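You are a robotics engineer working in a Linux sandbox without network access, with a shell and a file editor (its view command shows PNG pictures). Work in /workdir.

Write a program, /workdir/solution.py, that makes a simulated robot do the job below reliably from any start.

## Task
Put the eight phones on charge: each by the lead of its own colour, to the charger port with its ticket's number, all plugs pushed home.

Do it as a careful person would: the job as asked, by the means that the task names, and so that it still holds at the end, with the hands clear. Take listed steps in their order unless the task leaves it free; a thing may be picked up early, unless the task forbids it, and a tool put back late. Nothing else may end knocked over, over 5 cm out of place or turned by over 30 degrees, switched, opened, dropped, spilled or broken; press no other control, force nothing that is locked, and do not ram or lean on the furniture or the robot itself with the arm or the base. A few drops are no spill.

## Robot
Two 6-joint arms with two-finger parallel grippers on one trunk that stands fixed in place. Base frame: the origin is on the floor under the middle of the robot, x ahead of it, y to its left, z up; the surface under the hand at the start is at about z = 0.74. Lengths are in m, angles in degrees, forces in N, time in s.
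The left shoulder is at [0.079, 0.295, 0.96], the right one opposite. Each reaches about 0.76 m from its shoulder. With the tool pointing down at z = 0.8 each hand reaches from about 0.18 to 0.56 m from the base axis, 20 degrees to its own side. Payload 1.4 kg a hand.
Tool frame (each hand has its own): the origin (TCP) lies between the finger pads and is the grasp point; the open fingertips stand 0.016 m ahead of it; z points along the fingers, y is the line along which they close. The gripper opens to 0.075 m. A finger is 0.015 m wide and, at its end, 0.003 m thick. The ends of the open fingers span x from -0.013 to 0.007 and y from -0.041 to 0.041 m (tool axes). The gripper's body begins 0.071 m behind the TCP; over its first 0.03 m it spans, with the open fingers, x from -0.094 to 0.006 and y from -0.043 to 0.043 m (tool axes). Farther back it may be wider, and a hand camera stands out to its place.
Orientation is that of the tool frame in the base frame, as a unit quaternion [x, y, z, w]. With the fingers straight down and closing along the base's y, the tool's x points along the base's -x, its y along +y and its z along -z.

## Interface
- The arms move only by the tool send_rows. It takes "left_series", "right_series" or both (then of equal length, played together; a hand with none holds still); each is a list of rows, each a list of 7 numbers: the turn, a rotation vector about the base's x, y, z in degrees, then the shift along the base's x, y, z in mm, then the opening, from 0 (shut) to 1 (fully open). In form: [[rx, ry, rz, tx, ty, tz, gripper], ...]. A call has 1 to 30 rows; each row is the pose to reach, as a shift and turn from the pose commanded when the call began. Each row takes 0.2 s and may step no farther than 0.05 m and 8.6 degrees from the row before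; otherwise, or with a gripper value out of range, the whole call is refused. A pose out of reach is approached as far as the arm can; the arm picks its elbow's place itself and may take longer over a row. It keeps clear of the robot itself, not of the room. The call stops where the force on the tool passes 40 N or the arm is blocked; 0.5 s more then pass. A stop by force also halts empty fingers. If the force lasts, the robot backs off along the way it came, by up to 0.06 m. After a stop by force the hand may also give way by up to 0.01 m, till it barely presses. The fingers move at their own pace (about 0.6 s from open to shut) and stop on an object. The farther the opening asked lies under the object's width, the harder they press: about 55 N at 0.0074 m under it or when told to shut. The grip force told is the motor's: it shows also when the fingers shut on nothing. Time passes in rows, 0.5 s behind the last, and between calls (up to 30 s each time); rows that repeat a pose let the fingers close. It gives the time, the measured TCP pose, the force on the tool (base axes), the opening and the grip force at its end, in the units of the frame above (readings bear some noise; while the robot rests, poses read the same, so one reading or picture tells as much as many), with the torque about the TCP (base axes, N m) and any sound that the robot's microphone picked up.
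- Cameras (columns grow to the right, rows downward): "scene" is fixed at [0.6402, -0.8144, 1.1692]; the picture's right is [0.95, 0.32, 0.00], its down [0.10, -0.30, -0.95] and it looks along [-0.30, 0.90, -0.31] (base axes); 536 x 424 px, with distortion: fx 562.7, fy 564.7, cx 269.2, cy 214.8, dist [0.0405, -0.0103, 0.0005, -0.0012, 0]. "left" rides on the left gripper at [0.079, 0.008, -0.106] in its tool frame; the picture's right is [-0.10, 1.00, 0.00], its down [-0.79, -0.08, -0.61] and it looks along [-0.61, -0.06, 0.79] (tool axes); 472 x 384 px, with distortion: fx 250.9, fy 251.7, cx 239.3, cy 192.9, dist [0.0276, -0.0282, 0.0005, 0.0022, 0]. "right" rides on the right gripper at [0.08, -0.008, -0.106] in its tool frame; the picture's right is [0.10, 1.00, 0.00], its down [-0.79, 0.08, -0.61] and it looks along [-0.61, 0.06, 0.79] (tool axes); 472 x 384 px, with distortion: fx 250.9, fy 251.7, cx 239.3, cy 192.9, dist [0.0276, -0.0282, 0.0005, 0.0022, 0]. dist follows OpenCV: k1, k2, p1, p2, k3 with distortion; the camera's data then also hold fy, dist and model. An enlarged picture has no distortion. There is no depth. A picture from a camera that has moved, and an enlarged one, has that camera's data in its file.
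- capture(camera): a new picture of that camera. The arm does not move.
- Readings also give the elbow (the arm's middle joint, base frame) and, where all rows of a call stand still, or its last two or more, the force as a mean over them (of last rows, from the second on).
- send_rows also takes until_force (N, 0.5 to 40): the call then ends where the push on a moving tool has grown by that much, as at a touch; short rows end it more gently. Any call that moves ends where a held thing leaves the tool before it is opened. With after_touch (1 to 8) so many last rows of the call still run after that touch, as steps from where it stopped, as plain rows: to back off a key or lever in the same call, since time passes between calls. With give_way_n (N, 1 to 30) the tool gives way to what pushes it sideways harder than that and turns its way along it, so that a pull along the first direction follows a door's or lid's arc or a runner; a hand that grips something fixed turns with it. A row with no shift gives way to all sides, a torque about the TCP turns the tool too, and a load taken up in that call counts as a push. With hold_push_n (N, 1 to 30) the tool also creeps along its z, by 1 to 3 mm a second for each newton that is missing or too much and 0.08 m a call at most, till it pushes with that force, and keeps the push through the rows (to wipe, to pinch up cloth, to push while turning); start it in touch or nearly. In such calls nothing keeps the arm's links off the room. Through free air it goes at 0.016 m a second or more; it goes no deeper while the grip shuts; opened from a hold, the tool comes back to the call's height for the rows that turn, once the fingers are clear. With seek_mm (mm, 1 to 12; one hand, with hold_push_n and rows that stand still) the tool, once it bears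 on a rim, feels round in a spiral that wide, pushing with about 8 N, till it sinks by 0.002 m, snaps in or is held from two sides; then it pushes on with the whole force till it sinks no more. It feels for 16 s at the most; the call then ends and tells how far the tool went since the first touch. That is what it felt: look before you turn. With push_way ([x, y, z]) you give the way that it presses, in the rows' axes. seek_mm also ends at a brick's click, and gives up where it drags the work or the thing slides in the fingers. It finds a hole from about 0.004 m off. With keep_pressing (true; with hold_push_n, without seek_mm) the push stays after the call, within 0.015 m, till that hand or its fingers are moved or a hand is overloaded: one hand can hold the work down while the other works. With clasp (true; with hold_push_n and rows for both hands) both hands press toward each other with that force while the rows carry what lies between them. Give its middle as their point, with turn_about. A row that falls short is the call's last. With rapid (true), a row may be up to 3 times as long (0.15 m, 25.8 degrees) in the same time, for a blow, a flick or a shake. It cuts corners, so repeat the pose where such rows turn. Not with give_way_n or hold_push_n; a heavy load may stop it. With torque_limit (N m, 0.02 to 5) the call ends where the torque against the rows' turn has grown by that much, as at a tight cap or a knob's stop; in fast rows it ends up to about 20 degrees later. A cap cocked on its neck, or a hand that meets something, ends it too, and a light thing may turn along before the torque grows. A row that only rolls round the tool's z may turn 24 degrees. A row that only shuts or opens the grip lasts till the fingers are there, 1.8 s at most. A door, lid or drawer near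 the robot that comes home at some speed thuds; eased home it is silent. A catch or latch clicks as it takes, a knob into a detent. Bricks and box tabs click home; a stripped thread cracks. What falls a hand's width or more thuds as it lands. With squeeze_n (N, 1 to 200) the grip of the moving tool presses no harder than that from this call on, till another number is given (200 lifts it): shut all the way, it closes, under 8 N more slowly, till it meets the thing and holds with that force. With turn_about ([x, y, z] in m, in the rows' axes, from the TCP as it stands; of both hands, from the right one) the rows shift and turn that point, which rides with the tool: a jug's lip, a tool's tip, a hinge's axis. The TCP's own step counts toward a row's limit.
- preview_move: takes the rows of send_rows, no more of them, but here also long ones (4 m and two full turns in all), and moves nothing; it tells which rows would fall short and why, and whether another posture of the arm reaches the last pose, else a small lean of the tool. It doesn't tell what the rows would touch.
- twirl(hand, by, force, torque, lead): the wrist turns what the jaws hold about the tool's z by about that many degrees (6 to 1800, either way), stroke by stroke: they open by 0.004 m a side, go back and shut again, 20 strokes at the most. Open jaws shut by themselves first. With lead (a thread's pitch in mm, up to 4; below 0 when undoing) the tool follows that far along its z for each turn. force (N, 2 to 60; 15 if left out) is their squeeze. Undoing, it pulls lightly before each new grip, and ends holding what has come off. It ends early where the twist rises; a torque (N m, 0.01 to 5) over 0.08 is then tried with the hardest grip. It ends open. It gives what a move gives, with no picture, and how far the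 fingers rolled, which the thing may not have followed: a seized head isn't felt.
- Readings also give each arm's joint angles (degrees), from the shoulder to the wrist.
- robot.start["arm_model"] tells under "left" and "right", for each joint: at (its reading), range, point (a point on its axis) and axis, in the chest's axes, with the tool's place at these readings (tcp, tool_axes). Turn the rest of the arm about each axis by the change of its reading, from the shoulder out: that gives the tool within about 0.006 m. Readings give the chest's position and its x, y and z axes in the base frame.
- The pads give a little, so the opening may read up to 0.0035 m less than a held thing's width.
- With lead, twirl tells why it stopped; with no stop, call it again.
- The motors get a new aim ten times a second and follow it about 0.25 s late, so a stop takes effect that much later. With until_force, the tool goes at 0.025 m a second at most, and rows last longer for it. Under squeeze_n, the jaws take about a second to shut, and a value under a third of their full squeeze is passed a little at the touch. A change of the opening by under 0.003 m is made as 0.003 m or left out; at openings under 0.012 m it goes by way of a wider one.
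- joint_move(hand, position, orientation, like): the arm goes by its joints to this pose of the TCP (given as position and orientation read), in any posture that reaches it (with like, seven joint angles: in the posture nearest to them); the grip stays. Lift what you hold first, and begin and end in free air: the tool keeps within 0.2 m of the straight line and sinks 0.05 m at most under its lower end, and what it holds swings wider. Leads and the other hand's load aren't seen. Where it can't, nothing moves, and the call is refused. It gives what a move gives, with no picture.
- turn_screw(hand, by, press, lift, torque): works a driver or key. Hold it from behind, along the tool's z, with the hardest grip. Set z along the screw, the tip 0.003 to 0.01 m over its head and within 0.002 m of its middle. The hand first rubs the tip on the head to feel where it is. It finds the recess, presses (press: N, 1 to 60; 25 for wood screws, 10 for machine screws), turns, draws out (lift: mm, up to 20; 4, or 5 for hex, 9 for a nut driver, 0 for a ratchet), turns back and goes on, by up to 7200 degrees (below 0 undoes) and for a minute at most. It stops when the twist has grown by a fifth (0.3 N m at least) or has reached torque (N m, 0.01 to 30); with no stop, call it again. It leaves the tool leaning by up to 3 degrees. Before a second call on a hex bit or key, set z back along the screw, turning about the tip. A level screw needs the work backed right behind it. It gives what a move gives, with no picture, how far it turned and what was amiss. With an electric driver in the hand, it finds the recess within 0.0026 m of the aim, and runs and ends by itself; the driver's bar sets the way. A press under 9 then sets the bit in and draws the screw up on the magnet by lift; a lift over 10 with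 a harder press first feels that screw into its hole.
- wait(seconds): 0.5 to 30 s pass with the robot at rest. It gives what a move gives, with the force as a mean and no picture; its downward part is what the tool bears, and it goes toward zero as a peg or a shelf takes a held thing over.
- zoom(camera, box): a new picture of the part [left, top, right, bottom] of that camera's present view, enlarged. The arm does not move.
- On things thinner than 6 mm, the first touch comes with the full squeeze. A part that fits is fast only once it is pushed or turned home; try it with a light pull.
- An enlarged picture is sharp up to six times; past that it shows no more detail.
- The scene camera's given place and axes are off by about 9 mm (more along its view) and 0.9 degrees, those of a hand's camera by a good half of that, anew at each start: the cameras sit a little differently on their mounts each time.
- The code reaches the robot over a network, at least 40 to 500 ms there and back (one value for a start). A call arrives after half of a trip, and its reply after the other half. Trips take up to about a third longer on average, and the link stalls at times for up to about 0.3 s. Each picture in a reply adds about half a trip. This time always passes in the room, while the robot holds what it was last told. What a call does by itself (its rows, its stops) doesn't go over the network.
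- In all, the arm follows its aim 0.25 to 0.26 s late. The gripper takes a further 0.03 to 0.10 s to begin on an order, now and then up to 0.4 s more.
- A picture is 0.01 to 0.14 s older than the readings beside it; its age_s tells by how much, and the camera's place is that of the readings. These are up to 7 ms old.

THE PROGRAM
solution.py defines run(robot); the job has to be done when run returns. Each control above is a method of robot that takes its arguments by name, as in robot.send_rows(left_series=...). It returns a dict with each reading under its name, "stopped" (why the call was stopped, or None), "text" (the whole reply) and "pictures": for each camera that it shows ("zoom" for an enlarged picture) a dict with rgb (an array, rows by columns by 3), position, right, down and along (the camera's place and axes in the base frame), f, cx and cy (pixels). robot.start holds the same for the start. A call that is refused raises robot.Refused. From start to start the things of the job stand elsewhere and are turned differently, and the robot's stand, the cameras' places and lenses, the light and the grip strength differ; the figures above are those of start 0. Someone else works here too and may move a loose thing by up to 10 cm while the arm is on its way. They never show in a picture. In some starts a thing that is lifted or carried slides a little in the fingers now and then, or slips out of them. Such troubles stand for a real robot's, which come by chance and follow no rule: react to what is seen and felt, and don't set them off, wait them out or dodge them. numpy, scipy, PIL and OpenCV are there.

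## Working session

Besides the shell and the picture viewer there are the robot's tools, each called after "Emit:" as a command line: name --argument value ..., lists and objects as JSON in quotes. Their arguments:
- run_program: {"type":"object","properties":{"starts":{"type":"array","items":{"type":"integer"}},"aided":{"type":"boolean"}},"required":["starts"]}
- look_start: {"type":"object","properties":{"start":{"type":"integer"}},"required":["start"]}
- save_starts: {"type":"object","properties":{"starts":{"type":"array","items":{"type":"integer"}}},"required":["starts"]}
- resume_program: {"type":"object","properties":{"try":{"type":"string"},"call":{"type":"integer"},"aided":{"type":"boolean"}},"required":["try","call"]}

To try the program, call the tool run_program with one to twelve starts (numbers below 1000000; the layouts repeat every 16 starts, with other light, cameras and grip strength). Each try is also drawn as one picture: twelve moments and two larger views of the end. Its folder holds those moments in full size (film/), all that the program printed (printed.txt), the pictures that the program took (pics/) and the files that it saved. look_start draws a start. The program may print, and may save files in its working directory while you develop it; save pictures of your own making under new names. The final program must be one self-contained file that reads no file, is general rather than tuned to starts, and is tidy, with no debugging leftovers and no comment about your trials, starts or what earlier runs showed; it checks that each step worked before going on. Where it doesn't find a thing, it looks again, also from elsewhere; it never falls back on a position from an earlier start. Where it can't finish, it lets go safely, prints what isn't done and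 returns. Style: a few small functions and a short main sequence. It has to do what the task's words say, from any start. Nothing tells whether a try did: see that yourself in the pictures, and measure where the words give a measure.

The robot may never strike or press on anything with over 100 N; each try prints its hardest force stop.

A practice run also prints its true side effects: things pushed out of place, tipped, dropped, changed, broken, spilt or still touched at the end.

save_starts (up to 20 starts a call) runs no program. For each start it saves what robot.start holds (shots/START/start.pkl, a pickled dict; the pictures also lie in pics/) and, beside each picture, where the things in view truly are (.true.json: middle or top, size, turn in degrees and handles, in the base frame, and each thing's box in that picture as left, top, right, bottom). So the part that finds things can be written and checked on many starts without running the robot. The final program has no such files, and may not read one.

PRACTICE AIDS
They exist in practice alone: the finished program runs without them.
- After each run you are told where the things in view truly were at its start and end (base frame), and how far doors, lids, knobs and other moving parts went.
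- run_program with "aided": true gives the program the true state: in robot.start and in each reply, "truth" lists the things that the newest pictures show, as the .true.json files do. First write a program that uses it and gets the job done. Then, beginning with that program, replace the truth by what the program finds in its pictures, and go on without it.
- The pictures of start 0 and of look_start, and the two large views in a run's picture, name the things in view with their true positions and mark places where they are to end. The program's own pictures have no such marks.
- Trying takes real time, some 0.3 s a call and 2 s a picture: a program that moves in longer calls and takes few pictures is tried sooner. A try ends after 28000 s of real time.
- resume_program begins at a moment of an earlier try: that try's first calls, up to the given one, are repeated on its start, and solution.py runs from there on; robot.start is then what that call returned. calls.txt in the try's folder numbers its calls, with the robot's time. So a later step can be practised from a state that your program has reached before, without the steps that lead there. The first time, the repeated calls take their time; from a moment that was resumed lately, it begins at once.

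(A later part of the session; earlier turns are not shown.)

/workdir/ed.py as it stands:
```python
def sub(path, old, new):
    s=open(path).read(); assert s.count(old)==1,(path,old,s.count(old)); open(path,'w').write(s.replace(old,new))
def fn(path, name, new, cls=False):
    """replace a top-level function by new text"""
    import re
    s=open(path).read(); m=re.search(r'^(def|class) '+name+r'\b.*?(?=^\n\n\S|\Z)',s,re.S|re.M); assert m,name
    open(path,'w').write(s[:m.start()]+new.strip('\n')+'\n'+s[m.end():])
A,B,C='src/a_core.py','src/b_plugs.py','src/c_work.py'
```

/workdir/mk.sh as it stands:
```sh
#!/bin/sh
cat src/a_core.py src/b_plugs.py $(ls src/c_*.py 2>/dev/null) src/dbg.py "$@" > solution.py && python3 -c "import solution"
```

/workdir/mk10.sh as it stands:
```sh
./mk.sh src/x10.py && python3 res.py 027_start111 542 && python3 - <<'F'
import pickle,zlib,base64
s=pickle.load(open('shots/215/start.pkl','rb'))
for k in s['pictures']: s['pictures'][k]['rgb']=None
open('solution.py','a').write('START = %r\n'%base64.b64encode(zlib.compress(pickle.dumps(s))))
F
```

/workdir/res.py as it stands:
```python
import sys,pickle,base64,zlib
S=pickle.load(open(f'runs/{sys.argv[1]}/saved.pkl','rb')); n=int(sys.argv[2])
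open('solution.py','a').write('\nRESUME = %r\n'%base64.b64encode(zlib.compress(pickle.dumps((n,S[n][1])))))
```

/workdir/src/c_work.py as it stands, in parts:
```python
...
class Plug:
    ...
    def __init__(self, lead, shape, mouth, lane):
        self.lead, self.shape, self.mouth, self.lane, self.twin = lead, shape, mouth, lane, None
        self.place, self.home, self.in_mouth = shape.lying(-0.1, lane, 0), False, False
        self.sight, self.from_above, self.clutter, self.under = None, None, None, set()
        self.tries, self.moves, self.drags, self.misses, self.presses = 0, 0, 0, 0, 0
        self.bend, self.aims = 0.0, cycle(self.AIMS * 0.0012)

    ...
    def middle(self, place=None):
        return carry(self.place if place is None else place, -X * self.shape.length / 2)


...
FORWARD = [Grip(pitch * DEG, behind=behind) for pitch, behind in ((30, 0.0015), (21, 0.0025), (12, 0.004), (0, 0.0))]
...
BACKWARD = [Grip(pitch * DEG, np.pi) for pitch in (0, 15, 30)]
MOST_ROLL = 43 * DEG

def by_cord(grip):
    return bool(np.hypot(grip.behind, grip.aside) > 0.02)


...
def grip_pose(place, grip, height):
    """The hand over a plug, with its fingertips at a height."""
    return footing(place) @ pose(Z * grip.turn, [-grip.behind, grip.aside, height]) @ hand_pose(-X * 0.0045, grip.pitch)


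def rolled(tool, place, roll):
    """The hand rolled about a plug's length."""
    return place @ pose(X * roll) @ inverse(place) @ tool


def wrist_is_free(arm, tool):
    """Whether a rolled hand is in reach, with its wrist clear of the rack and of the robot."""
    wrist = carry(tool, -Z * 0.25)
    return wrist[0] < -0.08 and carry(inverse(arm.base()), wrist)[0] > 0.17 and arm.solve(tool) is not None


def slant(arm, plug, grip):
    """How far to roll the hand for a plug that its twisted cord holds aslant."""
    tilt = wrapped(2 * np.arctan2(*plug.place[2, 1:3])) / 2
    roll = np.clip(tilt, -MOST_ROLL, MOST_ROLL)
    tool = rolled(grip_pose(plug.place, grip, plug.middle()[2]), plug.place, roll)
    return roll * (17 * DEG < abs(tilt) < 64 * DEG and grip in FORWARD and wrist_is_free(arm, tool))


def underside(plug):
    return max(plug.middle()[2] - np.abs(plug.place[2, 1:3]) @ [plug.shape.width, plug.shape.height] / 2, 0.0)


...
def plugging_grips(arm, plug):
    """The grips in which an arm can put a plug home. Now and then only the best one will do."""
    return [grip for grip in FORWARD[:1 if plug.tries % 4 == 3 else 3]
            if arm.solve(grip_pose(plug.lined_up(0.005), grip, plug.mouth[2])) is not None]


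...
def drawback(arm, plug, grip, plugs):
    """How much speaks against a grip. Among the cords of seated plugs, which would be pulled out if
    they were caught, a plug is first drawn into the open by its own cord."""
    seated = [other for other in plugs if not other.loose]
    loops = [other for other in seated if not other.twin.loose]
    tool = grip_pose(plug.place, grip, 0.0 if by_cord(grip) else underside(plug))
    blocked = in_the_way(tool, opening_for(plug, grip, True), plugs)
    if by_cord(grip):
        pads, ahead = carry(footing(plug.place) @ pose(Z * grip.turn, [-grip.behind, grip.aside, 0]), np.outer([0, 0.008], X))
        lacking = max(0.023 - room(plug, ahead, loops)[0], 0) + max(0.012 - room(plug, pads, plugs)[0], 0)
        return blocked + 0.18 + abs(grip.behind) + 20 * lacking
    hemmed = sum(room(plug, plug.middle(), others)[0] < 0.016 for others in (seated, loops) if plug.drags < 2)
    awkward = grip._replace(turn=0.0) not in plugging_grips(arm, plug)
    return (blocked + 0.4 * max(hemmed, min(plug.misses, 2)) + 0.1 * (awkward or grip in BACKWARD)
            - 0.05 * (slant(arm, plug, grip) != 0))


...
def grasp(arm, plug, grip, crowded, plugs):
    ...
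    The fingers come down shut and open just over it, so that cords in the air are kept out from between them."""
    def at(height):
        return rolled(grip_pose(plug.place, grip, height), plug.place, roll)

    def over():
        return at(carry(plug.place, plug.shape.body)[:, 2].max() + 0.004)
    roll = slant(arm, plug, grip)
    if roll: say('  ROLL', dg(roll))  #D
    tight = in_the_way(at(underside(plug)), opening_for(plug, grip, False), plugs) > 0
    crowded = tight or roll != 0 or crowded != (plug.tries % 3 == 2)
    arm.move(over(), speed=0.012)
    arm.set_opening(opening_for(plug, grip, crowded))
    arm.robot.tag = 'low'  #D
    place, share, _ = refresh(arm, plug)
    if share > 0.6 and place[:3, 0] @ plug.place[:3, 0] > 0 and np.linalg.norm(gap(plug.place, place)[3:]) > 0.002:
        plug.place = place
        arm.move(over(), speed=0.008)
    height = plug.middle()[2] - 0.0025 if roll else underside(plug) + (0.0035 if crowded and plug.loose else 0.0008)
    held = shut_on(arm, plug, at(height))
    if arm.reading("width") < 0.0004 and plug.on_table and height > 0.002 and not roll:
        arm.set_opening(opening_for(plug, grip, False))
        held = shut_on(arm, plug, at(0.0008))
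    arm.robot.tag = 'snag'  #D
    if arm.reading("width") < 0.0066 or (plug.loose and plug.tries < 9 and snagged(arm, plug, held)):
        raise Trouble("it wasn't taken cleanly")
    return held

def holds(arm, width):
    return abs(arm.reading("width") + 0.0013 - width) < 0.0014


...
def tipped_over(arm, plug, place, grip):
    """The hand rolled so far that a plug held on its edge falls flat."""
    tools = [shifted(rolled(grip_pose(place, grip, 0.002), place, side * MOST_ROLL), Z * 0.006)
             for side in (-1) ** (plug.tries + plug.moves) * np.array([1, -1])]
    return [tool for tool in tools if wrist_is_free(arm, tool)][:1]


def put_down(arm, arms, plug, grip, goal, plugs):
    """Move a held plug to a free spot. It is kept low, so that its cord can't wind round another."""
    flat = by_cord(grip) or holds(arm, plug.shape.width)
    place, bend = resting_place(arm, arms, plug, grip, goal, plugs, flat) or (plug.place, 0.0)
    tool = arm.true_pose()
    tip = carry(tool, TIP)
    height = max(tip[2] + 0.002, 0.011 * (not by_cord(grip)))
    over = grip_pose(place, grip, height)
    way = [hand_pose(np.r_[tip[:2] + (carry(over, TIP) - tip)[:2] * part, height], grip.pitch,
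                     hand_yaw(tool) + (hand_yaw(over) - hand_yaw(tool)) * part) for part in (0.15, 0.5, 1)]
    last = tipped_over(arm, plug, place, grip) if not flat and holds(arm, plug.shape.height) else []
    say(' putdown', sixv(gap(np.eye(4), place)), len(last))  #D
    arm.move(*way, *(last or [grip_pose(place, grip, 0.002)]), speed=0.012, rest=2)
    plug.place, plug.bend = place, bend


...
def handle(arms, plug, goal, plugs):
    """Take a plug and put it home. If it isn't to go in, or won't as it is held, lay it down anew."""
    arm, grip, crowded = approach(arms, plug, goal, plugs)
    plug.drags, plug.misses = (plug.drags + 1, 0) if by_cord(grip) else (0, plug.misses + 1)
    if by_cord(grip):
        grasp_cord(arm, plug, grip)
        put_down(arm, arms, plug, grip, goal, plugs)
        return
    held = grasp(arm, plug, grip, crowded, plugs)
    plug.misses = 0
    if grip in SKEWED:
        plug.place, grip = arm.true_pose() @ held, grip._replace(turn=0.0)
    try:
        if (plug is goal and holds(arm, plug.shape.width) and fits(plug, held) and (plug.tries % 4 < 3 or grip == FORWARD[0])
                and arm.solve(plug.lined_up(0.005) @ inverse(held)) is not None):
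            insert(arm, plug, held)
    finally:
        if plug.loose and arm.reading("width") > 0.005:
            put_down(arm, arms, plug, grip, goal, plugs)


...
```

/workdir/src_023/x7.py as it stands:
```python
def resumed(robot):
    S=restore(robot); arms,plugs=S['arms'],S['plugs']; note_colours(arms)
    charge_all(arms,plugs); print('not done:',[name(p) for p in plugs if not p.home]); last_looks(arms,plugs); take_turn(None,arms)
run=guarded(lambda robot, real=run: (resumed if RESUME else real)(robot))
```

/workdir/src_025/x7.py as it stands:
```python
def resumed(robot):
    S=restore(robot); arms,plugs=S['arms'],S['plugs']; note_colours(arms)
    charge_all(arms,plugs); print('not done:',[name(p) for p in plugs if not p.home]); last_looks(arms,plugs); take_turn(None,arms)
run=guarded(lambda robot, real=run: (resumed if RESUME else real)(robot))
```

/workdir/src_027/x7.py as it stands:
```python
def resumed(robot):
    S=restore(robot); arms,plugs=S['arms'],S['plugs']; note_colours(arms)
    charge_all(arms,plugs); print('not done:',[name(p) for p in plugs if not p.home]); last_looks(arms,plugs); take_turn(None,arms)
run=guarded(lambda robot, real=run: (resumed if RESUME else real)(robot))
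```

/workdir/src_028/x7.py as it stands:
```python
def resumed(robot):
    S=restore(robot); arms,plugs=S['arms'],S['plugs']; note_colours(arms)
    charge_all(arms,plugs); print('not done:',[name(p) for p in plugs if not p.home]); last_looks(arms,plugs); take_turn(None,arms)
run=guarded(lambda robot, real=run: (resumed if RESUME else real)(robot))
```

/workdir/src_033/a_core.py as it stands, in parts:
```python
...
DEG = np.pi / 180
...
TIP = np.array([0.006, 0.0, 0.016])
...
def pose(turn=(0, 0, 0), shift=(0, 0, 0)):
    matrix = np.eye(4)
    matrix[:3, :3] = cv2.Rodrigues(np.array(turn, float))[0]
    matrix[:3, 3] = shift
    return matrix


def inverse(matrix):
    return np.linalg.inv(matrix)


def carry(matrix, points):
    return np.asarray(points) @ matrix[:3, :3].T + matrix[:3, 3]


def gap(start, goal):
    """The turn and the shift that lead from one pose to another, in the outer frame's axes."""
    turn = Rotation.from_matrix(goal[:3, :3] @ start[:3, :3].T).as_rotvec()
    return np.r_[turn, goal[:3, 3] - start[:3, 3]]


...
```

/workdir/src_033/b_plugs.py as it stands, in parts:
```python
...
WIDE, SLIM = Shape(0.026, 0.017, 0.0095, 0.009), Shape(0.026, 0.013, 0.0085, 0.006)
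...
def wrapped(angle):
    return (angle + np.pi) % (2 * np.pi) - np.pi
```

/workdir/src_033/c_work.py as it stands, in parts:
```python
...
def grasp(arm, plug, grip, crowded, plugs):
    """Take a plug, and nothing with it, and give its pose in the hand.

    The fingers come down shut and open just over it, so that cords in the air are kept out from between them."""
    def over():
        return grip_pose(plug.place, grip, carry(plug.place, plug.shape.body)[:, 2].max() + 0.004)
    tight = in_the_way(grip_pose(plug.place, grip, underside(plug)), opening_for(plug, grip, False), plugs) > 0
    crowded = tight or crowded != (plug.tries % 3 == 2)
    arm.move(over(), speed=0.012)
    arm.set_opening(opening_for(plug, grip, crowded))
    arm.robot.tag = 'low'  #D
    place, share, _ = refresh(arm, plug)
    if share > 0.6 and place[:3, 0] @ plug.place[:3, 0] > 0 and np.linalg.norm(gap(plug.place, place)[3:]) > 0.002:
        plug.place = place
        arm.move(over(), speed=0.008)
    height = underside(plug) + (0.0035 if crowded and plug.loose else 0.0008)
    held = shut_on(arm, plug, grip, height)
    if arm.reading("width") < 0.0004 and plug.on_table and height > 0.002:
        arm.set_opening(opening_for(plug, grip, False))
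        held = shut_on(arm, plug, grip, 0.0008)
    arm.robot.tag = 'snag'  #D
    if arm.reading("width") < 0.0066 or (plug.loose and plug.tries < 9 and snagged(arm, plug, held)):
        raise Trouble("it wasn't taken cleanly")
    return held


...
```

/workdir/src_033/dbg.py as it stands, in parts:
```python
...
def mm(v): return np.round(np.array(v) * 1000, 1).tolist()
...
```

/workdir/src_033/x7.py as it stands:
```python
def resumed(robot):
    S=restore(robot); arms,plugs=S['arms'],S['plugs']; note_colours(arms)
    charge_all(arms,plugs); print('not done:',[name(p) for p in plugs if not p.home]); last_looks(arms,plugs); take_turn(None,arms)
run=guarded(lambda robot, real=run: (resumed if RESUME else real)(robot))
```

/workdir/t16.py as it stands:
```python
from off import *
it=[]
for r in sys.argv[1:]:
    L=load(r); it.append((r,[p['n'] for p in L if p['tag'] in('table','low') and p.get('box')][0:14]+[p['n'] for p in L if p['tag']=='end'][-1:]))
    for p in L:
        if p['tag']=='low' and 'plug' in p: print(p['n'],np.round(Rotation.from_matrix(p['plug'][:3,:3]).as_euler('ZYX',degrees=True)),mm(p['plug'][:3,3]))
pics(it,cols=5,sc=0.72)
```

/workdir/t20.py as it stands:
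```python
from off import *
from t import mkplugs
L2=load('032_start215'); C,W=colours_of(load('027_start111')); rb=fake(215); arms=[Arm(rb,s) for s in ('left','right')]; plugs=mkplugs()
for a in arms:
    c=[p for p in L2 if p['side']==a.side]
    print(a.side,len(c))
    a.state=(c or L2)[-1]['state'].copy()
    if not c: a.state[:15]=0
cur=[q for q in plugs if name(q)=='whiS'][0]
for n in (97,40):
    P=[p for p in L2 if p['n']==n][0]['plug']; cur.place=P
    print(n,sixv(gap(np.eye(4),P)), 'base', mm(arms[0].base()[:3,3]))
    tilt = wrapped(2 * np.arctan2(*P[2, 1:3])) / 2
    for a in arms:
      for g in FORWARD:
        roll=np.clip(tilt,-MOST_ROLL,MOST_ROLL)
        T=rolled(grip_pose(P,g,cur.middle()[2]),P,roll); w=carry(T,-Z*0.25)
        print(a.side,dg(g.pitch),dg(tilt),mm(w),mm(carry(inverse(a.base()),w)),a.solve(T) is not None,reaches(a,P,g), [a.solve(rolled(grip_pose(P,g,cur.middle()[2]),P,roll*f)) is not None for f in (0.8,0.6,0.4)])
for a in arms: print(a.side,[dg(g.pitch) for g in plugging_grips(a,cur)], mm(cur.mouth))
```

View /workdir/v/a.png

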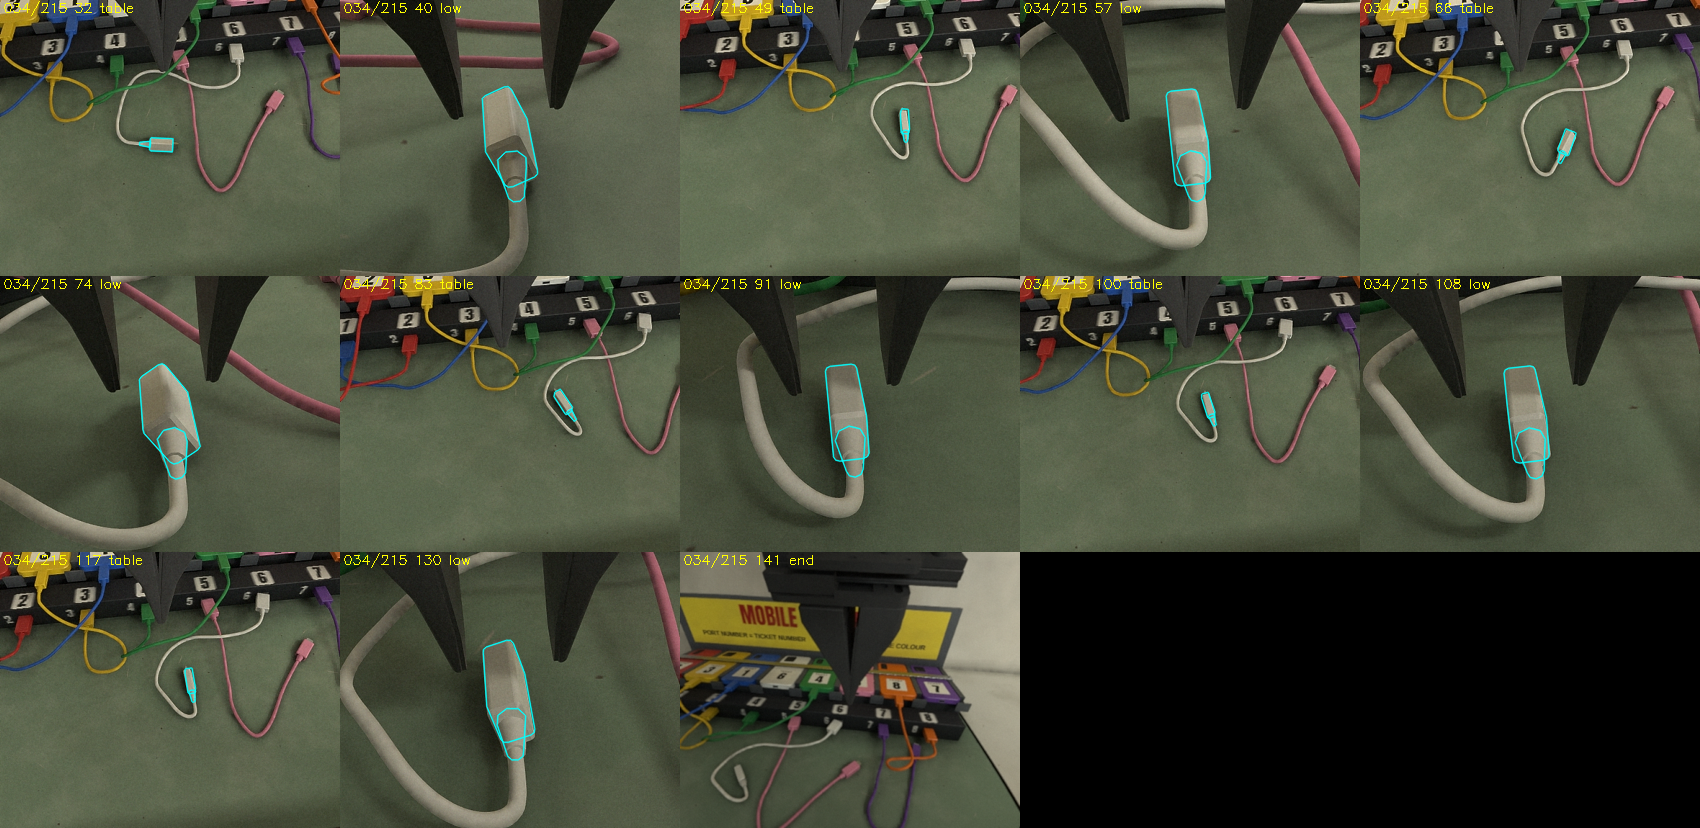

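```bash
cd /workdir && sed -i "s/032_start215/034_start215/; s/for n in (97,40)/for n in (74,130)/" t20.py && python3 t20.py; grep -n "see hover\|see low\|ROLL\|grip" runs/034_start215/notes.txt | head -40; sed -n 1,60p src/b_plugs.py
```

```text
left 56
right 6
74 [56.3, -18.1, -33.2] [-118.4, -25.8, 7.9] base [-480.2, -87.9, -737.0]
left 30.0 58.2 [-330.9, -66.8, 178.9] [149.3, 21.0, 915.8] True True [True, True, True]
left 21.0 58.2 [-308.0, -98.3, 191.3] [172.2, -10.4, 928.3] True True [True, True, True]
left 12.0 58.2 [-281.2, -127.3, 199.3] [199.0, -39.5, 936.3] True True [True, True, True]
left 0.0 58.2 [-235.2, -165.1, 202.5] [244.9, -77.4, 939.5] True True [True, True, True]
right 30.0 58.2 [-330.9, -66.8, 178.9] [137.8, 21.9, 917.5] True True [True, True, True]
right 21.0 58.2 [-308.0, -98.3, 191.3] [160.5, -9.7, 929.9] True True [True, True, True]
right 12.0 58.2 [-281.2, -127.3, 199.3] [187.0, -39.0, 937.9] True True [True, True, True]
right 0.0 58.2 [-235.2, -165.1, 202.5] [232.7, -77.2, 941.1] True True [True, True, True]
130 [75.4, 7.0, -2.1] [-98.6, -0.4, 7.9] base [-480.2, -87.9, -737.0]
left 30.0 75.7 [-245.2, -155.1, 184.7] [234.9, -67.3, 921.7] True True [True, True, True]
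left 21.0 75.7 [-208.2, -167.9, 196.2] [272.0, -80.1, 933.1] True True [True, True, True]
left 12.0 75.7 [-169.4, -176.5, 203.1] [310.7, -88.8, 940.1] True True [True, True, True]
left 0.0 75.7 [-110.0, -181.5, 204.7] [370.1, -93.8, 941.7] False True [False, True, True]
right 30.0 75.7 [-245.2, -155.1, 184.7] [222.7, -67.0, 923.3] True True [True, True, True]
right 21.0 75.7 [-208.2, -167.9, 196.2] [259.7, -80.1, 934.8] True True [True, True, True]
right 12.0 75.7 [-169.4, -176.5, 203.1] [298.4, -89.1, 941.7] True True [True, True, True]
right 0.0 75.7 [-110.0, -181.5, 204.7] [357.7, -94.6, 943.3] True False [True, True, True]
left [30.0, 21.0, 12.0] [44.1, 13.0, 57.5]
right [] [44.1, 13.0, 57.5]
5: grip left 30 0 2 room 37.5
6:  see hover 0.96 [48.7, -60.2, -87.2] [-125.2, -19.2, 7.3] moved [-1.2, 0.2, 2.9]
7:  see low 0.96 [48.9, -59.8, -87.4] [-125.3, -19.2, 7.5] moved [-0.1, 0.0, 0.3]
16: grip left 30 0 2 room 29.1
17:  see hover 0.94 [90.2, -4.2, -3.9] [-94.5, -13.1, 6.6] moved [-0.2, 0.8, 0.0]
18:  see low 0.98 [90.0, -4.3, -4.0] [-94.1, -13.3, 6.6] moved [0.4, -0.2, 0.0]
27: grip left 30 0 2 room 23.5
28:  see hover 0.98 [56.4, -17.9, -33.3] [-118.5, -25.8, 7.8] moved [-1.8, 0.8, 3.7]
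29:  see low 0.96 [56.3, -18.1, -33.2] [-118.4, -25.8, 7.9] moved [0.0, 0.0, 0.0]
39: grip left 30 0 2 room 36.7
40:  see hover 1.0 [88.9, 16.8, 16.9] [-99.1, 24.0, 6.5] moved [-1.7, 1.7, 0.1]
41:  see low 1.0 [89.0, 16.7, 17.0] [-98.5, 24.5, 6.6] moved [0.5, 0.5, 0.0]
50: grip left 30 0 2 room 40.3
51:  see hover 0.99 [87.9, 5.5, 5.7] [-96.6, 3.5, 6.5] moved [0.1, 0.8, 0.0]
52:  see low 0.97 [89.4, 5.8, 6.1] [-96.3, 4.1, 6.5] moved [0.3, 0.5, -0.0]
61: grip left 30 0 2 room 39.8
62:  see hover 0.87 [75.8, 8.7, -3.7] [-99.0, -0.4, 8.1] moved [-1.7, 0.3, 3.5]
63: grip left 21 0 2 room 39.3
64:  see hover 0.95 [75.7, 7.9, -3.1] [-99.0, -0.4, 8.4] moved [-0.0, 0.0, 0.1]
65:  see low 0.95 [75.4, 7.0, -2.1] [-98.6, -0.4, 7.9] moved [0.3, -0.1, -0.7]


# ---------------------------------------------------------------- phones and colours

def chroma(rgb):
    """Hue and saturation as a point in a plane, with greys at the origin."""
    red, green, blue = np.moveaxis(rgb / (rgb.max(-1, keepdims=True) + 0.03), -1, 0)
    return np.stack([red - (green + blue) / 2, 0.866 * (green - blue)], -1)


def label_white(view):
    patches = [view.flatten(grid(label, Y * 0.001, X * 0.001, 11, 9)).reshape(-1, 3)
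               for label in MARKS["label"] if view.holds(view.project(label), 15)]
    return np.median([np.percentile(patch, 80, axis=0) for patch in patches], axis=0)


def digit_shape(view, centre, half_width, half_length):
    """The big dark figure on a white card that lies flat, scaled to a common height."""
    step = 0.00025
    card = view.flatten(grid(centre, Y * step, X * step, int(half_width / step), int(half_length / step))).mean(2)
    ink = 1 - np.clip(card / np.percentile(card, 80), 0, 1)
    stats = cv2.connectedComponentsWithStats((ink > 0.4).astype(np.uint8))[2]
    if len(stats) < 2:
        return np.zeros(28 * 36)
    left, top, width, height, _ = stats[1 + stats[1:, cv2.CC_STAT_AREA].argmax()]
    spots = grid([left + (width - 1) / 2, top + (height - 1) / 2], X[:2] * height / 32, Y[:2] * height / 32, 14, 17)
    shape = cv2.GaussianBlur(view.sample(spots, ink), (0, 0), 1.2).ravel()
    return (shape - shape.mean()) / np.linalg.norm(shape - shape.mean())


def phone_colour(view, slot):
    return np.median(view.flatten(grid(TICKETS[slot] - X * 0.031, Y * 0.001, X * 0.001, 20, 3)), axis=(0, 1))


def read_rack(arms):
    """For each phone, its colour and the slot of the port whose number is on its ticket."""
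    for height in (0.16, 0.18, 0.14):
        colours, tickets, labels = [], [], []
        for slot in range(8):
            if slot % 2 == 0:
                arm, view = look_from(arms, [-0.03, ROW[slot] - 0.055, height], 30 * DEG)
                arm.white = label_white(view)
            close = arm.zoom((MARKS["label"][slot] * 2 + TICKETS[slot]) / 3, 2.8)
            colours.append((phone_colour(view, slot) + phone_colour(close, slot)) / 2 / arm.white)
            tickets.append(digit_shape(close, TICKETS[slot], 0.016, 0.02))
            labels.append(digit_shape(close, MARKS["label"][slot], 0.0115, 0.0112))
        alike = np.array(tickets) @ np.array(labels).T
        ports = linear_sum_assignment(-alike)[1]
        if alike[range(8), ports].min() > 0.9:
            return np.array(colours), ports
    raise Trouble("the tickets couldn't be read")


def colour_masks(view, white, colours):
    """For each lead, how much each pixel looks like it. The last of the colours is the mat's."""
    rgb = cv2.GaussianBlur(view.rgb, (0, 0), 0.6) / np.float32(white)
    tint = chroma(rgb)
    apart = np.array([np.hypot(tint[..., 0] - a, tint[..., 1] - b) for a, b in np.float32(chroma(colours))])
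    masks = [np.clip(0.5 + (np.delete(apart, lead, 0).min(0) - apart[lead]) / 0.08, 0, 1) for lead in range(8)]
    # The white lead is told from grey things by its brightness against the mat.
```

```bash
cd /workdir && cat > e2.py <<'F'
from ed import *
sub(C,'MOST_ROLL = 43 * DEG','MOST_ROLL = 48 * DEG')
sub(C,'abs(tilt) < 64 * DEG','abs(tilt) < 72 * DEG')
sub(C,'- 0.05 * (slant(arm, plug, grip) != 0))','- 0.05 * (slant(arm, plug, grip) != 0))')
sub(C,'''    return [grip for grip in FORWARD[:1 if plug.tries % 4 == 3 else 3]
''','''    return [grip for grip in FORWARD[:1 if plug.tries % 4 == 3 and not plug.twisted else 3]
''')
sub(C,"(plug.tries % 4 < 3 or grip == FORWARD[0])","(plug.tries % 4 < 3 or plug.twisted or grip == FORWARD[0])")
sub(C,'''        self.bend, self.aims = 0.0, cycle(self.AIMS * 0.0012)''','''        self.bend, self.twisted, self.aims = 0.0, False, cycle(self.AIMS * 0.0012)''')
sub(C,'''    flat = by_cord(grip) or holds(arm, plug.shape.width)
''','''    flat = by_cord(grip) or holds(arm, plug.shape.width)
    plug.twisted |= not flat
''')
F
python3 e2.py; sh mk10.sh
```

```text
(no output)
```

Emit:
resume_program --try "028_start215" --call 747

```text
start 215: the program ran to its end; ended at 1421 s after 119 calls; force stops 2, the hardest at 40 N; side effects: none; picture: runs/035_start215/film.png
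truly, at the start (base frame, m): red charging lead middle [0.311, 0.274, 0.742]; red wide plug middle [0.392, 0.307, 0.745], turned -81.0 degrees; red slim plug middle [0.397, 0.267, 0.744], turned -81.0 degrees; yellow charging lead middle [0.324, 0.091, 0.742]; yellow wide plug middle [0.399, 0.136, 0.745], turned -72.0 degrees; yellow slim plug middle [0.41, 0.098, 0.744], turned -72.0 degrees; blue charging lead middle [0.319, 0.412, 0.742]; blue wide plug middle [0.403, 0.392, 0.745], turned -117.0 degrees; blue slim plug middle [0.384, 0.357, 0.744], turned -117.0 degrees; white charging lead middle [0.262, -0.024, 0.744]; white wide plug middle [0.344, -0.029, 0.745], turned -109.0 degrees; white slim plug middle [0.341, -0.067, 0.744], turned -107.0 degrees; green charging lead middle [0.243, 0.194, 0.742]; green wide plug middle [0.33, 0.198, 0.745], turned -100.0 degrees; green slim plug middle [0.322, 0.159, 0.744], turned -100.0 degrees; pink charging lead middle [0.259, 0.03, 0.744]
truly, at the end (base frame, m): red charging lead middle [0.406, 0.343, 0.78]; red wide plug middle [0.454, 0.294, 0.76], turned -90.0 degrees; red slim plug middle [0.497, 0.348, 0.798], turned -90.0 degrees; yellow charging lead middle [0.413, 0.209, 0.775]; yellow wide plug middle [0.454, 0.212, 0.76], turned -90.0 degrees; yellow slim plug middle [0.497, 0.266, 0.797], turned -90.0 degrees; blue charging lead middle [0.414, 0.273, 0.773]; blue wide plug middle [0.454, 0.376, 0.76], turned -89.0 degrees; blue slim plug middle [0.497, 0.184, 0.798], turned -90.0 degrees; white charging lead middle [0.417, 0.071, 0.759]; white wide plug middle [0.453, -0.032, 0.76], turned -97.0 degrees; white slim plug middle [0.353, 0.127, 0.748], turned 128.0 degrees; green charging lead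 middle [0.411, 0.097, 0.783]; green wide plug middle [0.454, 0.131, 0.76], turned -90.0 degrees; green slim plug middle [0.497, 0.02, 0.797], turned -90.0 degrees; pink charging lead middle [0.344, 0.017, 0.749]
not done: ['pinS', 'whiS', 'purS']
tries 7 moves 0
```

```bash
cd /workdir; ./mk.sh src/x7.py; python3 summ.py -f 035_start215 | cut -c1-260 | head -30; grep -v "^ inspect" runs/035_start215/notes.txt | cut -c1-200 | head -90; python3 t16.py 035_start215
```

```text
## 035_start215
[28] whiS S.88 C.97 H.95^3 <ROLL 48.0> L.99 <[41] ['stopped in row 4 : the force on the tool passed its limit at 40 N (the re> <'stopped in row 4 : the force on the tool passed its limit at 40 N (the readings>
[41] whiS S.87 C.99 G0/-6/30r36 w4.2 PUT(-122,7,-101,r0)
[54] whiS S.88 C.96 G12/0/4 H.87^3 <ROLL 48.0> L.68~4^-3 <[69] ['stopped in row 3 : the force on the tool passed its limit at 40 N (the re> <'stopped in row 3 : the force on the tool passed its limit at 40 N (the readings>
[69] whiS S.87 C.97 G0/-6/30r58 w4.0 PUT(-117,29,-121,r0)
[82] whiS S.81 C.85 G12/0/4 H.55 L.71^4 dn[0.9,-2.8,-0.6] w7.4 SNAG96 <"it wasn't taken cleanly")>
[98] whiS S.79 C.85 G0/-6/30r49 w4.0 PUT(-120,31,-138,r0)
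== checkpoint 28 next
PLUG white slim 1 t 1249.3 False whiS 0
 search 0.88 [-0.0, -0.0, -100.0] [-123.3, -19.2, 4.2]
  see check 0.97 [0.3, 0.1, -100.9] [-124.1, -19.3, 4.2] moved [-0.6, -0.2, -0.0]
 grip left 30 0 2 room 37.2
  see hover 0.95 [49.4, -61.5, -86.4] [-125.3, -19.2, 7.4] moved [-1.2, 0.2, 2.9]
  ROLL 48.0
  see low 0.99 [51.7, -63.1, -85.7] [-125.2, -19.1, 6.7] moved [0.1, 0.1, -0.5]
   [41] ['stopped in row 4 (left hand): the force on the tool passed its limit at 40 N (the readings are from after the stop); the commanded pose is now the measured one']
 TROUBLE 'stopped in row 4 (left hand): the force on the tool passed its limit at 40 N (the readings are from after the stop); the commanded pose is now the measured one')
== checkpoint 41 next
PLUG white slim 2 t 1274.4 False whiS 0
 search 0.87 [-0.0, -0.0, -100.0] [-123.3, -19.8, 4.2]
  see check 0.99 [0.2, -0.2, -100.9] [-123.8, -20.2, 4.3] moved [-0.3, -0.5, 0.0]
 grip left 0 -6 30 room 36.1
  down [-0.3, -0.4, -0.2] [-0.4, 0.4, 0.9]
  width 0.0042 52.7
 putdown [-0.0, -0.0, -100.9] [-122.5, 7.2, 4.2] 0
== checkpoint 54 next
PLUG white slim 3 t 1298.7 False whiS 0
 search 0.88 [-0.0, -0.0, -120.0] [-133.5, 4.6, 4.2]
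  see check 0.96 [0.4, 0.2, -121.0] [-134.3, 4.5, 4.2] moved [-0.6, -0.2, -0.0]
 grip left 12 0 4 room 57.5
  see hover 0.87 [37.7, -64.8, -107.1] [-135.4, 4.9, 6.9] moved [-1.2, 0.4, 2.9]
  ROLL 48.0
  see low 0.68 [0.8, -0.5, -119.6] [-135.2, 0.4, 4.3] moved [-0.0, -4.3, -2.8]
   [69] ['stopped in row 3 (left hand): the force on the tool passed its limit at 40 N (the readings are from after the stop); the commanded pose is now the measured one']
 TROUBLE 'stopped in row 3 (left hand): the force on the tool passed its limit at 40 N (the readings are from after the stop); the commanded pose is now the measured one')
== checkpoint 69 next
PLUG white slim 4 t 1325.3 False whiS 0
 search 0.87 [-0.0, -0.0, -120.0] [-133.5, 4.8, 4.2]
  see check 0.97 [0.4, 0.1, -121.1] [-134.3, 4.8, 4.2] moved [-0.5, -0.2, -0.0]
 grip left 0 -6 30 room 58.2
  down [0.0, -0.3, -0.2] [0.7, 0.6, 1.1]
  width 0.004 53.2
 putdown [-0.0, -0.0, -121.1] [-116.7, 28.9, 4.2] 0
== checkpoint 82 next
PLUG white slim 5 t 1349.5 False whiS 0
 search 0.81 [-0.0, -0.0, -140.0] [-124.0, 28.0, 4.2]
  see check 0.85 [0.2, 0.0, -137.3] [-124.5, 27.5, 4.2] moved [-0.9, -0.1, -0.0]
 grip left 12 0 4 room 47.6
  see hover 0.55 [-0.3, -0.4, -137.9] [-128.2, 25.9, 4.3] moved [-3.6, -1.7, -0.0]
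  see low 0.71 [105.0, 39.4, 34.2] [-108.2, 45.1, 9.4] moved [1.1, 1.4, 4.1]
  down [-0.4, 0.1, -0.3] [0.9, -2.8, -0.6]
  width 0.0074 53.3
  snag 96
 TROUBLE "it wasn't taken cleanly")
== checkpoint 98 next
PLUG white slim 6 t 1375.7 False whiS 0
 search 0.79 [-0.0, -0.0, -140.0] [-126.0, 24.2, 4.2]
  see check 0.85 [0.2, -0.1, -137.8] [-125.1, 24.1, 4.2] moved [0.6, 0.3, -0.0]
 grip left 0 -6 30 room 49.0
  down [0.0, -0.1, -0.0] [-0.0, 0.8, 0.8]
  width 0.004 52.7
 putdown [-0.0, -0.0, -137.8] [-119.6, 31.3, 4.2] 0
40 [-101.   -0.   73.] [-125.2, -19.1, 6.7]
67 [-120.    0.    1.] [-135.2, 0.4, 4.3]
95 [ 44.  -5. 110.] [-108.2, 45.1, 9.4]
```

View /workdir/runs/035_start215/film.png

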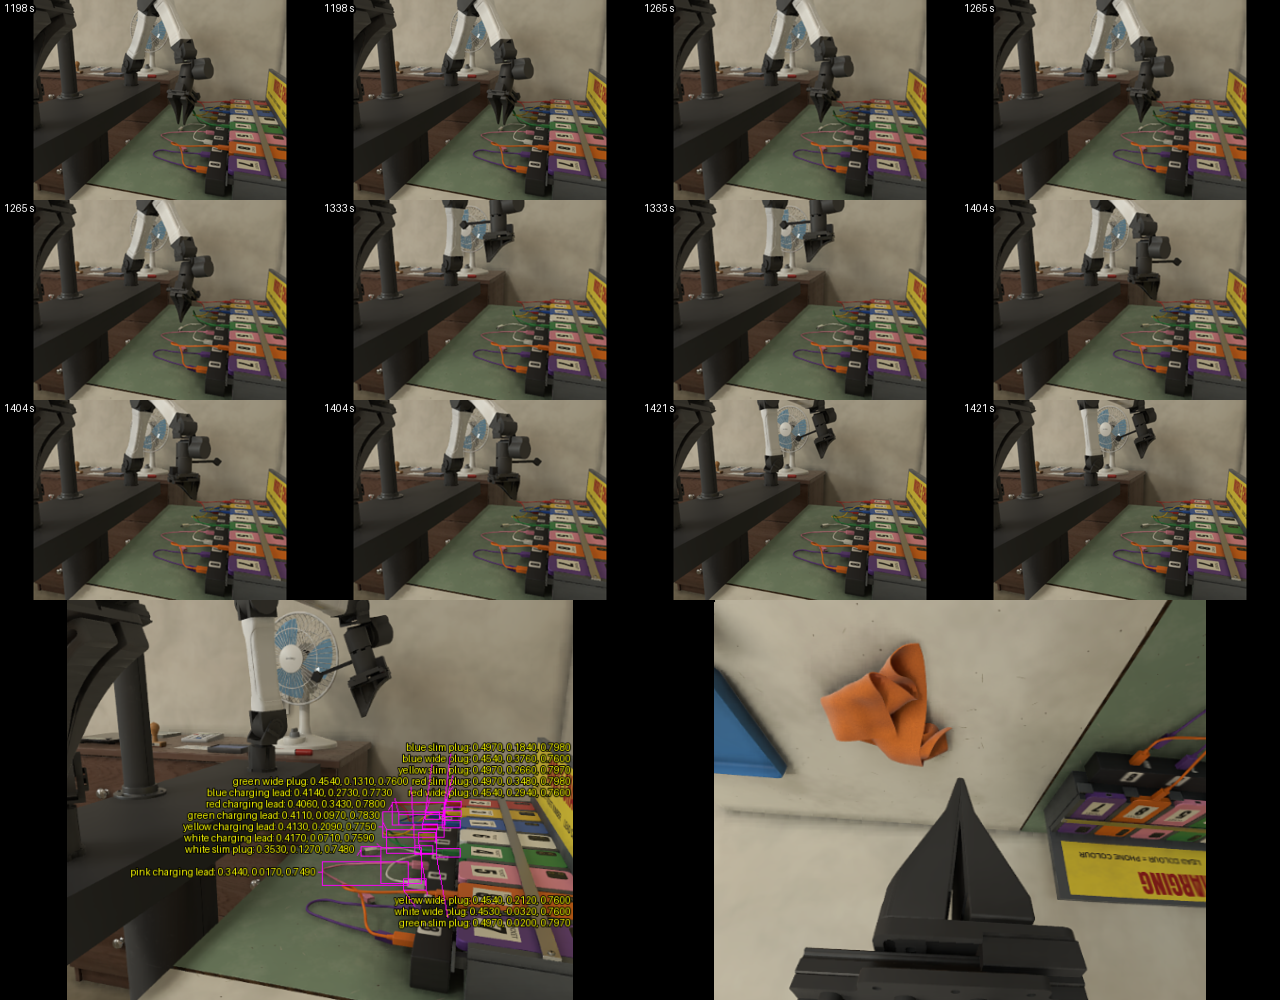

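```bash
cd /workdir && cat > e2.py <<'F'
from ed import *
sub(C,'MOST_ROLL = 48 * DEG\n','')
sub(C,'side * MOST_ROLL','side * 43 * DEG')
fn(C,'slant','''def slant(arm, plug, grip):
    """How far to roll the hand for a plug that its twisted cord holds aslant. The fingers right the rest."""
    tilt = wrapped(2 * np.arctan2(*plug.place[2, 1:3])) / 2
    tool = rolled(grip_pose(plug.place, grip, plug.middle()[2]), plug.place, 0.62 * tilt)
    return 0.62 * tilt * (17 * DEG < abs(tilt) < 60 * DEG and grip in FORWARD and wrist_is_free(arm, tool))
''')
sub(C,'''    def at(height):
        return rolled(grip_pose(plug.place, grip, height), plug.place, roll)
''','''    def at(height):
        tool = rolled(grip_pose(plug.place, grip, height), plug.place, roll)
        lower = carry(tool, TIP)[2] - abs(tool[2, 1]) * (plug.shape.width / 2 + 0.006)
        return tool @ pose(shift=Z * min(lower, 0) / -tool[2, 2])
''')
sub(C,'''    if share > 0.6 and place[:3, 0] @ plug.place[:3, 0] > 0 and np.linalg.norm(gap(plug.place, place)[3:]) > 0.002:
''','''    same = share > (0.85 if roll else 0.6) and place[:3, 0] @ plug.place[:3, 0] > 0
    if same and np.linalg.norm(gap(plug.place, place)[3:]) > 0.002:
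''')
sub(C,'''    height = plug.middle()[2] - 0.0025 if roll else underside(plug) + (0.0035 if crowded and plug.loose else 0.0008)
''','''    height = underside(plug) + (0.0035 if crowded and plug.loose else 0.0008)
''')
F
python3 e2.py; ./mk.sh src/x7.py; cat > t21.py <<'F'
from off import *
for tilt in (0,20,32,45,58):
    h=(SLIM.width*np.sin(tilt*DEG)+SLIM.height*np.cos(tilt*DEG))/2
    P=pose(X*tilt*DEG,[-0.1,0,h]); roll=0.62*tilt*DEG*(tilt>17)
    for g in FORWARD[:3:2]:
        tool=rolled(grip_pose(P,g,0.0035),P,roll)
        lower = carry(tool, TIP)[2] - abs(tool[2, 1]) * (SLIM.width / 2 + 0.006)
        t2=tool @ pose(shift=Z * min(lower, 0) / -tool[2, 2])
        print(tilt,mm(lower),mm(carry(inverse(P),carry(t2,TIP))),mm(carry(t2,TIP+np.outer([1,-1],Y)*(SLIM.width/2+0.0065))[:,2]))
print(SLIM.width,SLIM.height,WIDE.width,WIDE.height)
F
python3 t21.py; grep -n "def grasp(" -A32 src/c_work.py; sh mk10.sh
```

```text
0 3.5 [-19.0, 0.0, -0.8] [3.5, 3.5]
0 3.5 [-21.5, 0.0, -0.8] [3.5, 3.5]
20 0.9 [-19.0, -0.4, -2.7] [6.4, 0.8]
20 0.9 [-21.5, -0.4, -2.7] [6.4, 0.8]
32 -0.5 [-19.3, -0.6, -2.9] [8.7, -0.2]
32 -0.5 [-21.6, -0.6, -2.9] [8.7, -0.2]
45 -1.9 [-20.2, -0.6, -1.9] [11.9, -0.2]
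45 -1.9 [-22.0, -0.6, -1.9] [11.9, -0.2]
58 -3.0 [-21.2, -0.2, -0.5] [15.0, -0.3]
58 -3.0 [-22.3, -0.2, -0.5] [15.0, -0.3]
0.013 0.0085 0.017 0.0095
523:def grasp(arm, plug, grip, crowded, plugs):
524-    """Take a plug, and nothing with it, and give its pose in the hand.
525-
526-    The fingers come down shut and open just over it, so that cords in the air are kept out from between them."""
527-    def at(height):
528-        tool = rolled(grip_pose(plug.place, grip, height), plug.place, roll)
529-        lower = carry(tool, TIP)[2] - abs(tool[2, 1]) * (plug.shape.width / 2 + 0.006)
530-        return tool @ pose(shift=Z * min(lower, 0) / -tool[2, 2])
531-
532-    def over():
533-        return at(carry(plug.place, plug.shape.body)[:, 2].max() + 0.004)
534-    roll = slant(arm, plug, grip)
535-    if roll: say('  ROLL', dg(roll))  #D
536-    tight = in_the_way(at(underside(plug)), opening_for(plug, grip, False), plugs) > 0
537-    crowded = tight or roll != 0 or crowded != (plug.tries % 3 == 2)
538-    arm.move(over(), speed=0.012)
539-    arm.set_opening(opening_for(plug, grip, crowded))
540-    arm.robot.tag = 'low'  #D
541-    place, share, _ = refresh(arm, plug)
542-    same = share > (0.85 if roll else 0.6) and place[:3, 0] @ plug.place[:3, 0] > 0
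543-    if same and np.linalg.norm(gap(plug.place, place)[3:]) > 0.002:
544-        plug.place = place
545-        arm.move(over(), speed=0.008)
546-    height = underside(plug) + (0.0035 if crowded and plug.loose else 0.0008)
547-    held = shut_on(arm, plug, at(height))
548-    if arm.reading("width") < 0.0004 and plug.on_table and height > 0.002 and not roll:
549-        arm.set_opening(opening_for(plug, grip, False))
550-        held = shut_on(arm, plug, at(0.0008))
551-    arm.robot.tag = 'snag'  #D
552-    if arm.reading("width") < 0.0066 or (plug.loose and plug.tries < 9 and snagged(arm, plug, held)):
553-        raise Trouble("it wasn't taken cleanly")
554-    return held
555-
```

Emit:
resume_program --try "027_start111" --call 542

```text
start 111: the program ran to its end; ended at 823 s after 30 calls; force stops 0; side effects: none; picture: runs/036_start111/film.png
truly, at the start (base frame, m): red charging lead middle [0.295, 0.248, 0.742]; red wide plug middle [0.364, 0.302, 0.745], turned -65.0 degrees; red slim plug middle [0.38, 0.265, 0.744], turned -65.0 degrees; yellow charging lead middle [0.338, 0.114, 0.742]; yellow wide plug middle [0.419, 0.145, 0.745], turned -83.0 degrees; yellow slim plug middle [0.423, 0.105, 0.744], turned -83.0 degrees; blue charging lead middle [0.233, 0.354, 0.742]; blue wide plug middle [0.312, 0.391, 0.745], turned -78.0 degrees; blue slim plug middle [0.319, 0.351, 0.744], turned -78.0 degrees; white charging lead middle [0.299, -0.052, 0.742]; white wide plug middle [0.384, -0.033, 0.745], turned -90.0 degrees; white slim plug middle [0.382, -0.073, 0.744], turned -90.0 degrees; green charging lead middle [0.232, 0.15, 0.743]; green wide plug middle [0.316, 0.16, 0.745], turned -97.0 degrees; green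 slim plug middle [0.315, 0.119, 0.745], turned -99.0 degrees; pink charging lead middle [0.339, 0.013, 0.742]
truly, at the end (base frame, m): red charging lead middle [0.405, 0.342, 0.781]; red wide plug middle [0.454, 0.294, 0.76], turned -90.0 degrees; red slim plug middle [0.497, 0.348, 0.798], turned -90.0 degrees; yellow charging lead middle [0.404, 0.24, 0.766]; yellow wide plug middle [0.454, 0.212, 0.76], turned -90.0 degrees; yellow slim plug middle [0.497, 0.266, 0.797], turned -90.0 degrees; blue charging lead middle [0.356, 0.394, 0.746]; blue wide plug middle [0.454, 0.376, 0.76], turned -91.0 degrees; blue slim plug middle [0.367, 0.307, 0.744], turned -153.0 degrees; white charging lead middle [0.38, 0.068, 0.753]; white wide plug middle [0.455, -0.034, 0.76], turned -90.0 degrees; white slim plug middle [0.408, 0.174, 0.751], turned -74.0 degrees; green charging lead middle [0.39, 0.172, 0.75]; green wide plug middle [0.454, 0.13, 0.76], turned -90.0 degrees; green slim plug middle [0.388, 0.093, 0.744], turned 2.0 degrees; pink charging lead middle [0.362, 0.042, 0.747]
EXC AttributeError("'Plug' object has no attribute 'twisted'")
```

```bash
cd /workdir && cat > e2.py <<'F'
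from ed import *
sub(C,' and not plug.twisted else 3]',' else 3]')
sub(C," or plug.twisted or "," or ")
sub(C,'''self.bend, self.twisted, self.aims = 0.0, False, cycle''','''self.bend, self.aims = 0.0, cycle''')
sub(C,'''    plug.twisted |= not flat
''','')
F
python3 e2.py; sh mk10.sh
```

```text
(no output)
```

Emit:
resume_program --try "027_start111" --call 542

```text
start 111: the program ran to its end; ended at 855 s after 52 calls; force stops 0; side effects: none; picture: runs/037_start111/film.png
truly, at the start (base frame, m): red charging lead middle [0.295, 0.248, 0.742]; red wide plug middle [0.364, 0.302, 0.745], turned -65.0 degrees; red slim plug middle [0.38, 0.265, 0.744], turned -65.0 degrees; yellow charging lead middle [0.338, 0.114, 0.742]; yellow wide plug middle [0.419, 0.145, 0.745], turned -83.0 degrees; yellow slim plug middle [0.423, 0.105, 0.744], turned -83.0 degrees; blue charging lead middle [0.233, 0.354, 0.742]; blue wide plug middle [0.312, 0.391, 0.745], turned -78.0 degrees; blue slim plug middle [0.319, 0.351, 0.744], turned -78.0 degrees; white charging lead middle [0.299, -0.052, 0.742]; white wide plug middle [0.384, -0.033, 0.745], turned -90.0 degrees; white slim plug middle [0.382, -0.073, 0.744], turned -90.0 degrees; green charging lead middle [0.232, 0.15, 0.743]; green wide plug middle [0.316, 0.16, 0.745], turned -97.0 degrees; green slim plug middle [0.315, 0.119, 0.745], turned -99.0 degrees; pink charging lead middle [0.339, 0.013, 0.742]
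truly, at the end (base frame, m): red charging lead middle [0.405, 0.342, 0.781]; red wide plug middle [0.454, 0.294, 0.76], turned -90.0 degrees; red slim plug middle [0.497, 0.348, 0.798], turned -90.0 degrees; yellow charging lead middle [0.403, 0.239, 0.771]; yellow wide plug middle [0.454, 0.212, 0.76], turned -90.0 degrees; yellow slim plug middle [0.497, 0.266, 0.798], turned -90.0 degrees; blue charging lead middle [0.356, 0.394, 0.746]; blue wide plug middle [0.454, 0.376, 0.76], turned -91.0 degrees; blue slim plug middle [0.367, 0.307, 0.744], turned -153.0 degrees; white charging lead middle [0.411, 0.049, 0.765]; white wide plug middle [0.455, -0.034, 0.76], turned -90.0 degrees; white slim plug middle [0.497, 0.102, 0.798], turned -90.0 degrees; green charging lead middle [0.389, 0.171, 0.76]; green wide plug middle [0.454, 0.13, 0.76], turned -90.0 degrees; green slim plug middle [0.39, 0.093, 0.746], turned 0.0 degrees; pink charging lead middle [0.362, 0.042, 0.747]
not done: ['bluS', 'greS', 'pinS', 'purW', 'purS', 'oraS']
tries 5 moves 0
```

```bash
cd /workdir; ./mk.sh src/x7.py; python3 summ.py -f 037_start111 | cut -c1-260 | head -30; grep -v "^ inspect" runs/037_start111/notes.txt | cut -c1-200 | head -50; python3 t16.py 037_start111
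```

```text
## 037_start111
[542] whiS S.75 C.95^3 G0/60/51r13 dn[-0.6,0.4,4.1] w0.0 <'its cord was missed')>
[554] whiS S.7 C.76^6 G12/0/4 H.96 <ROLL -20.2> L.93 w12.0 h.85 h.82 P20!
== checkpoint 542 next
PLUG white slim 1 t 0 False whiS 0
 search 0.75 [0.0, 0.0, 20.0] [-31.8, 91.8, 4.2]
  see check 0.95 [-29.0, 16.9, 14.5] [-33.0, 90.2, 2.7] moved [-1.1, 0.7, 2.8]
 grip left 0 60 51 room 13.6
  down [0.1, 0.3, 0.0] [-0.6, 0.4, 4.1]
  width 0.0 42.1
 TROUBLE 'its cord was missed')
== checkpoint 554 next
PLUG white slim 2 t 795.9 False whiS 0
 search 0.7 [0.0, 0.0, 10.0] [-34.2, 86.6, 4.2]
  see check 0.76 [-5.5, 25.8, 4.9] [-38.0, 86.3, 4.3] moved [-2.6, 1.2, 5.8]
 grip left 12 0 4 room 14.4
  see hover 0.96 [-33.0, 17.3, 9.7] [-39.0, 86.5, 6.8] moved [-1.6, 0.1, 1.0]
  ROLL -20.2
  see low 0.93 [-32.3, 17.5, 9.9] [-38.2, 86.3, 5.7] moved [0.8, -0.3, -1.0]
  down [-0.2, 0.0, -0.0] [0.4, -0.1, 0.2]
  width 0.012 54.8
  snag 0
  held 0.85 [-0.6, 1.2, -0.5] [-1.5, -0.9, -0.2] tip [-18.3, 0.4, -5.1]
  held 0.82 [-0.7, 1.4, -0.4] [-1.8, -0.4, -0.9] tip [-17.9, 0.4, -5.1]
  near [-0.1, -0.2, -0.2] [-18.3, -0.2, 1.2]
  near [0.3, 0.2, 0.0] [-10.0, 0.3, -0.9]
  push 0 [-7.8, 0.7, -0.4] [-4.8, 0.7, 4.6] False
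  push 2 [-5.8, 1.6, 0.4] [-3.4, 0.2, 0.4] False
  push 5 [-4.8, 1.2, 1.1] [-3.9, 0.5, -1.8] False
  push 9 [-3.0, 2.3, 0.8] [-11.0, 0.9, 1.6] False
  push 13 [-0.6, 2.0, 1.6] [-14.4, 1.7, 1.0] False
  push 17 [0.7, 3.0, 2.4] [-15.2, 0.0, -1.8] False
  push 20 [4.8, 2.5, 2.8] [-15.0, -0.6, -2.6] True
567 [  5.  19. -32.] [-38.2, 86.3, 5.7]
```

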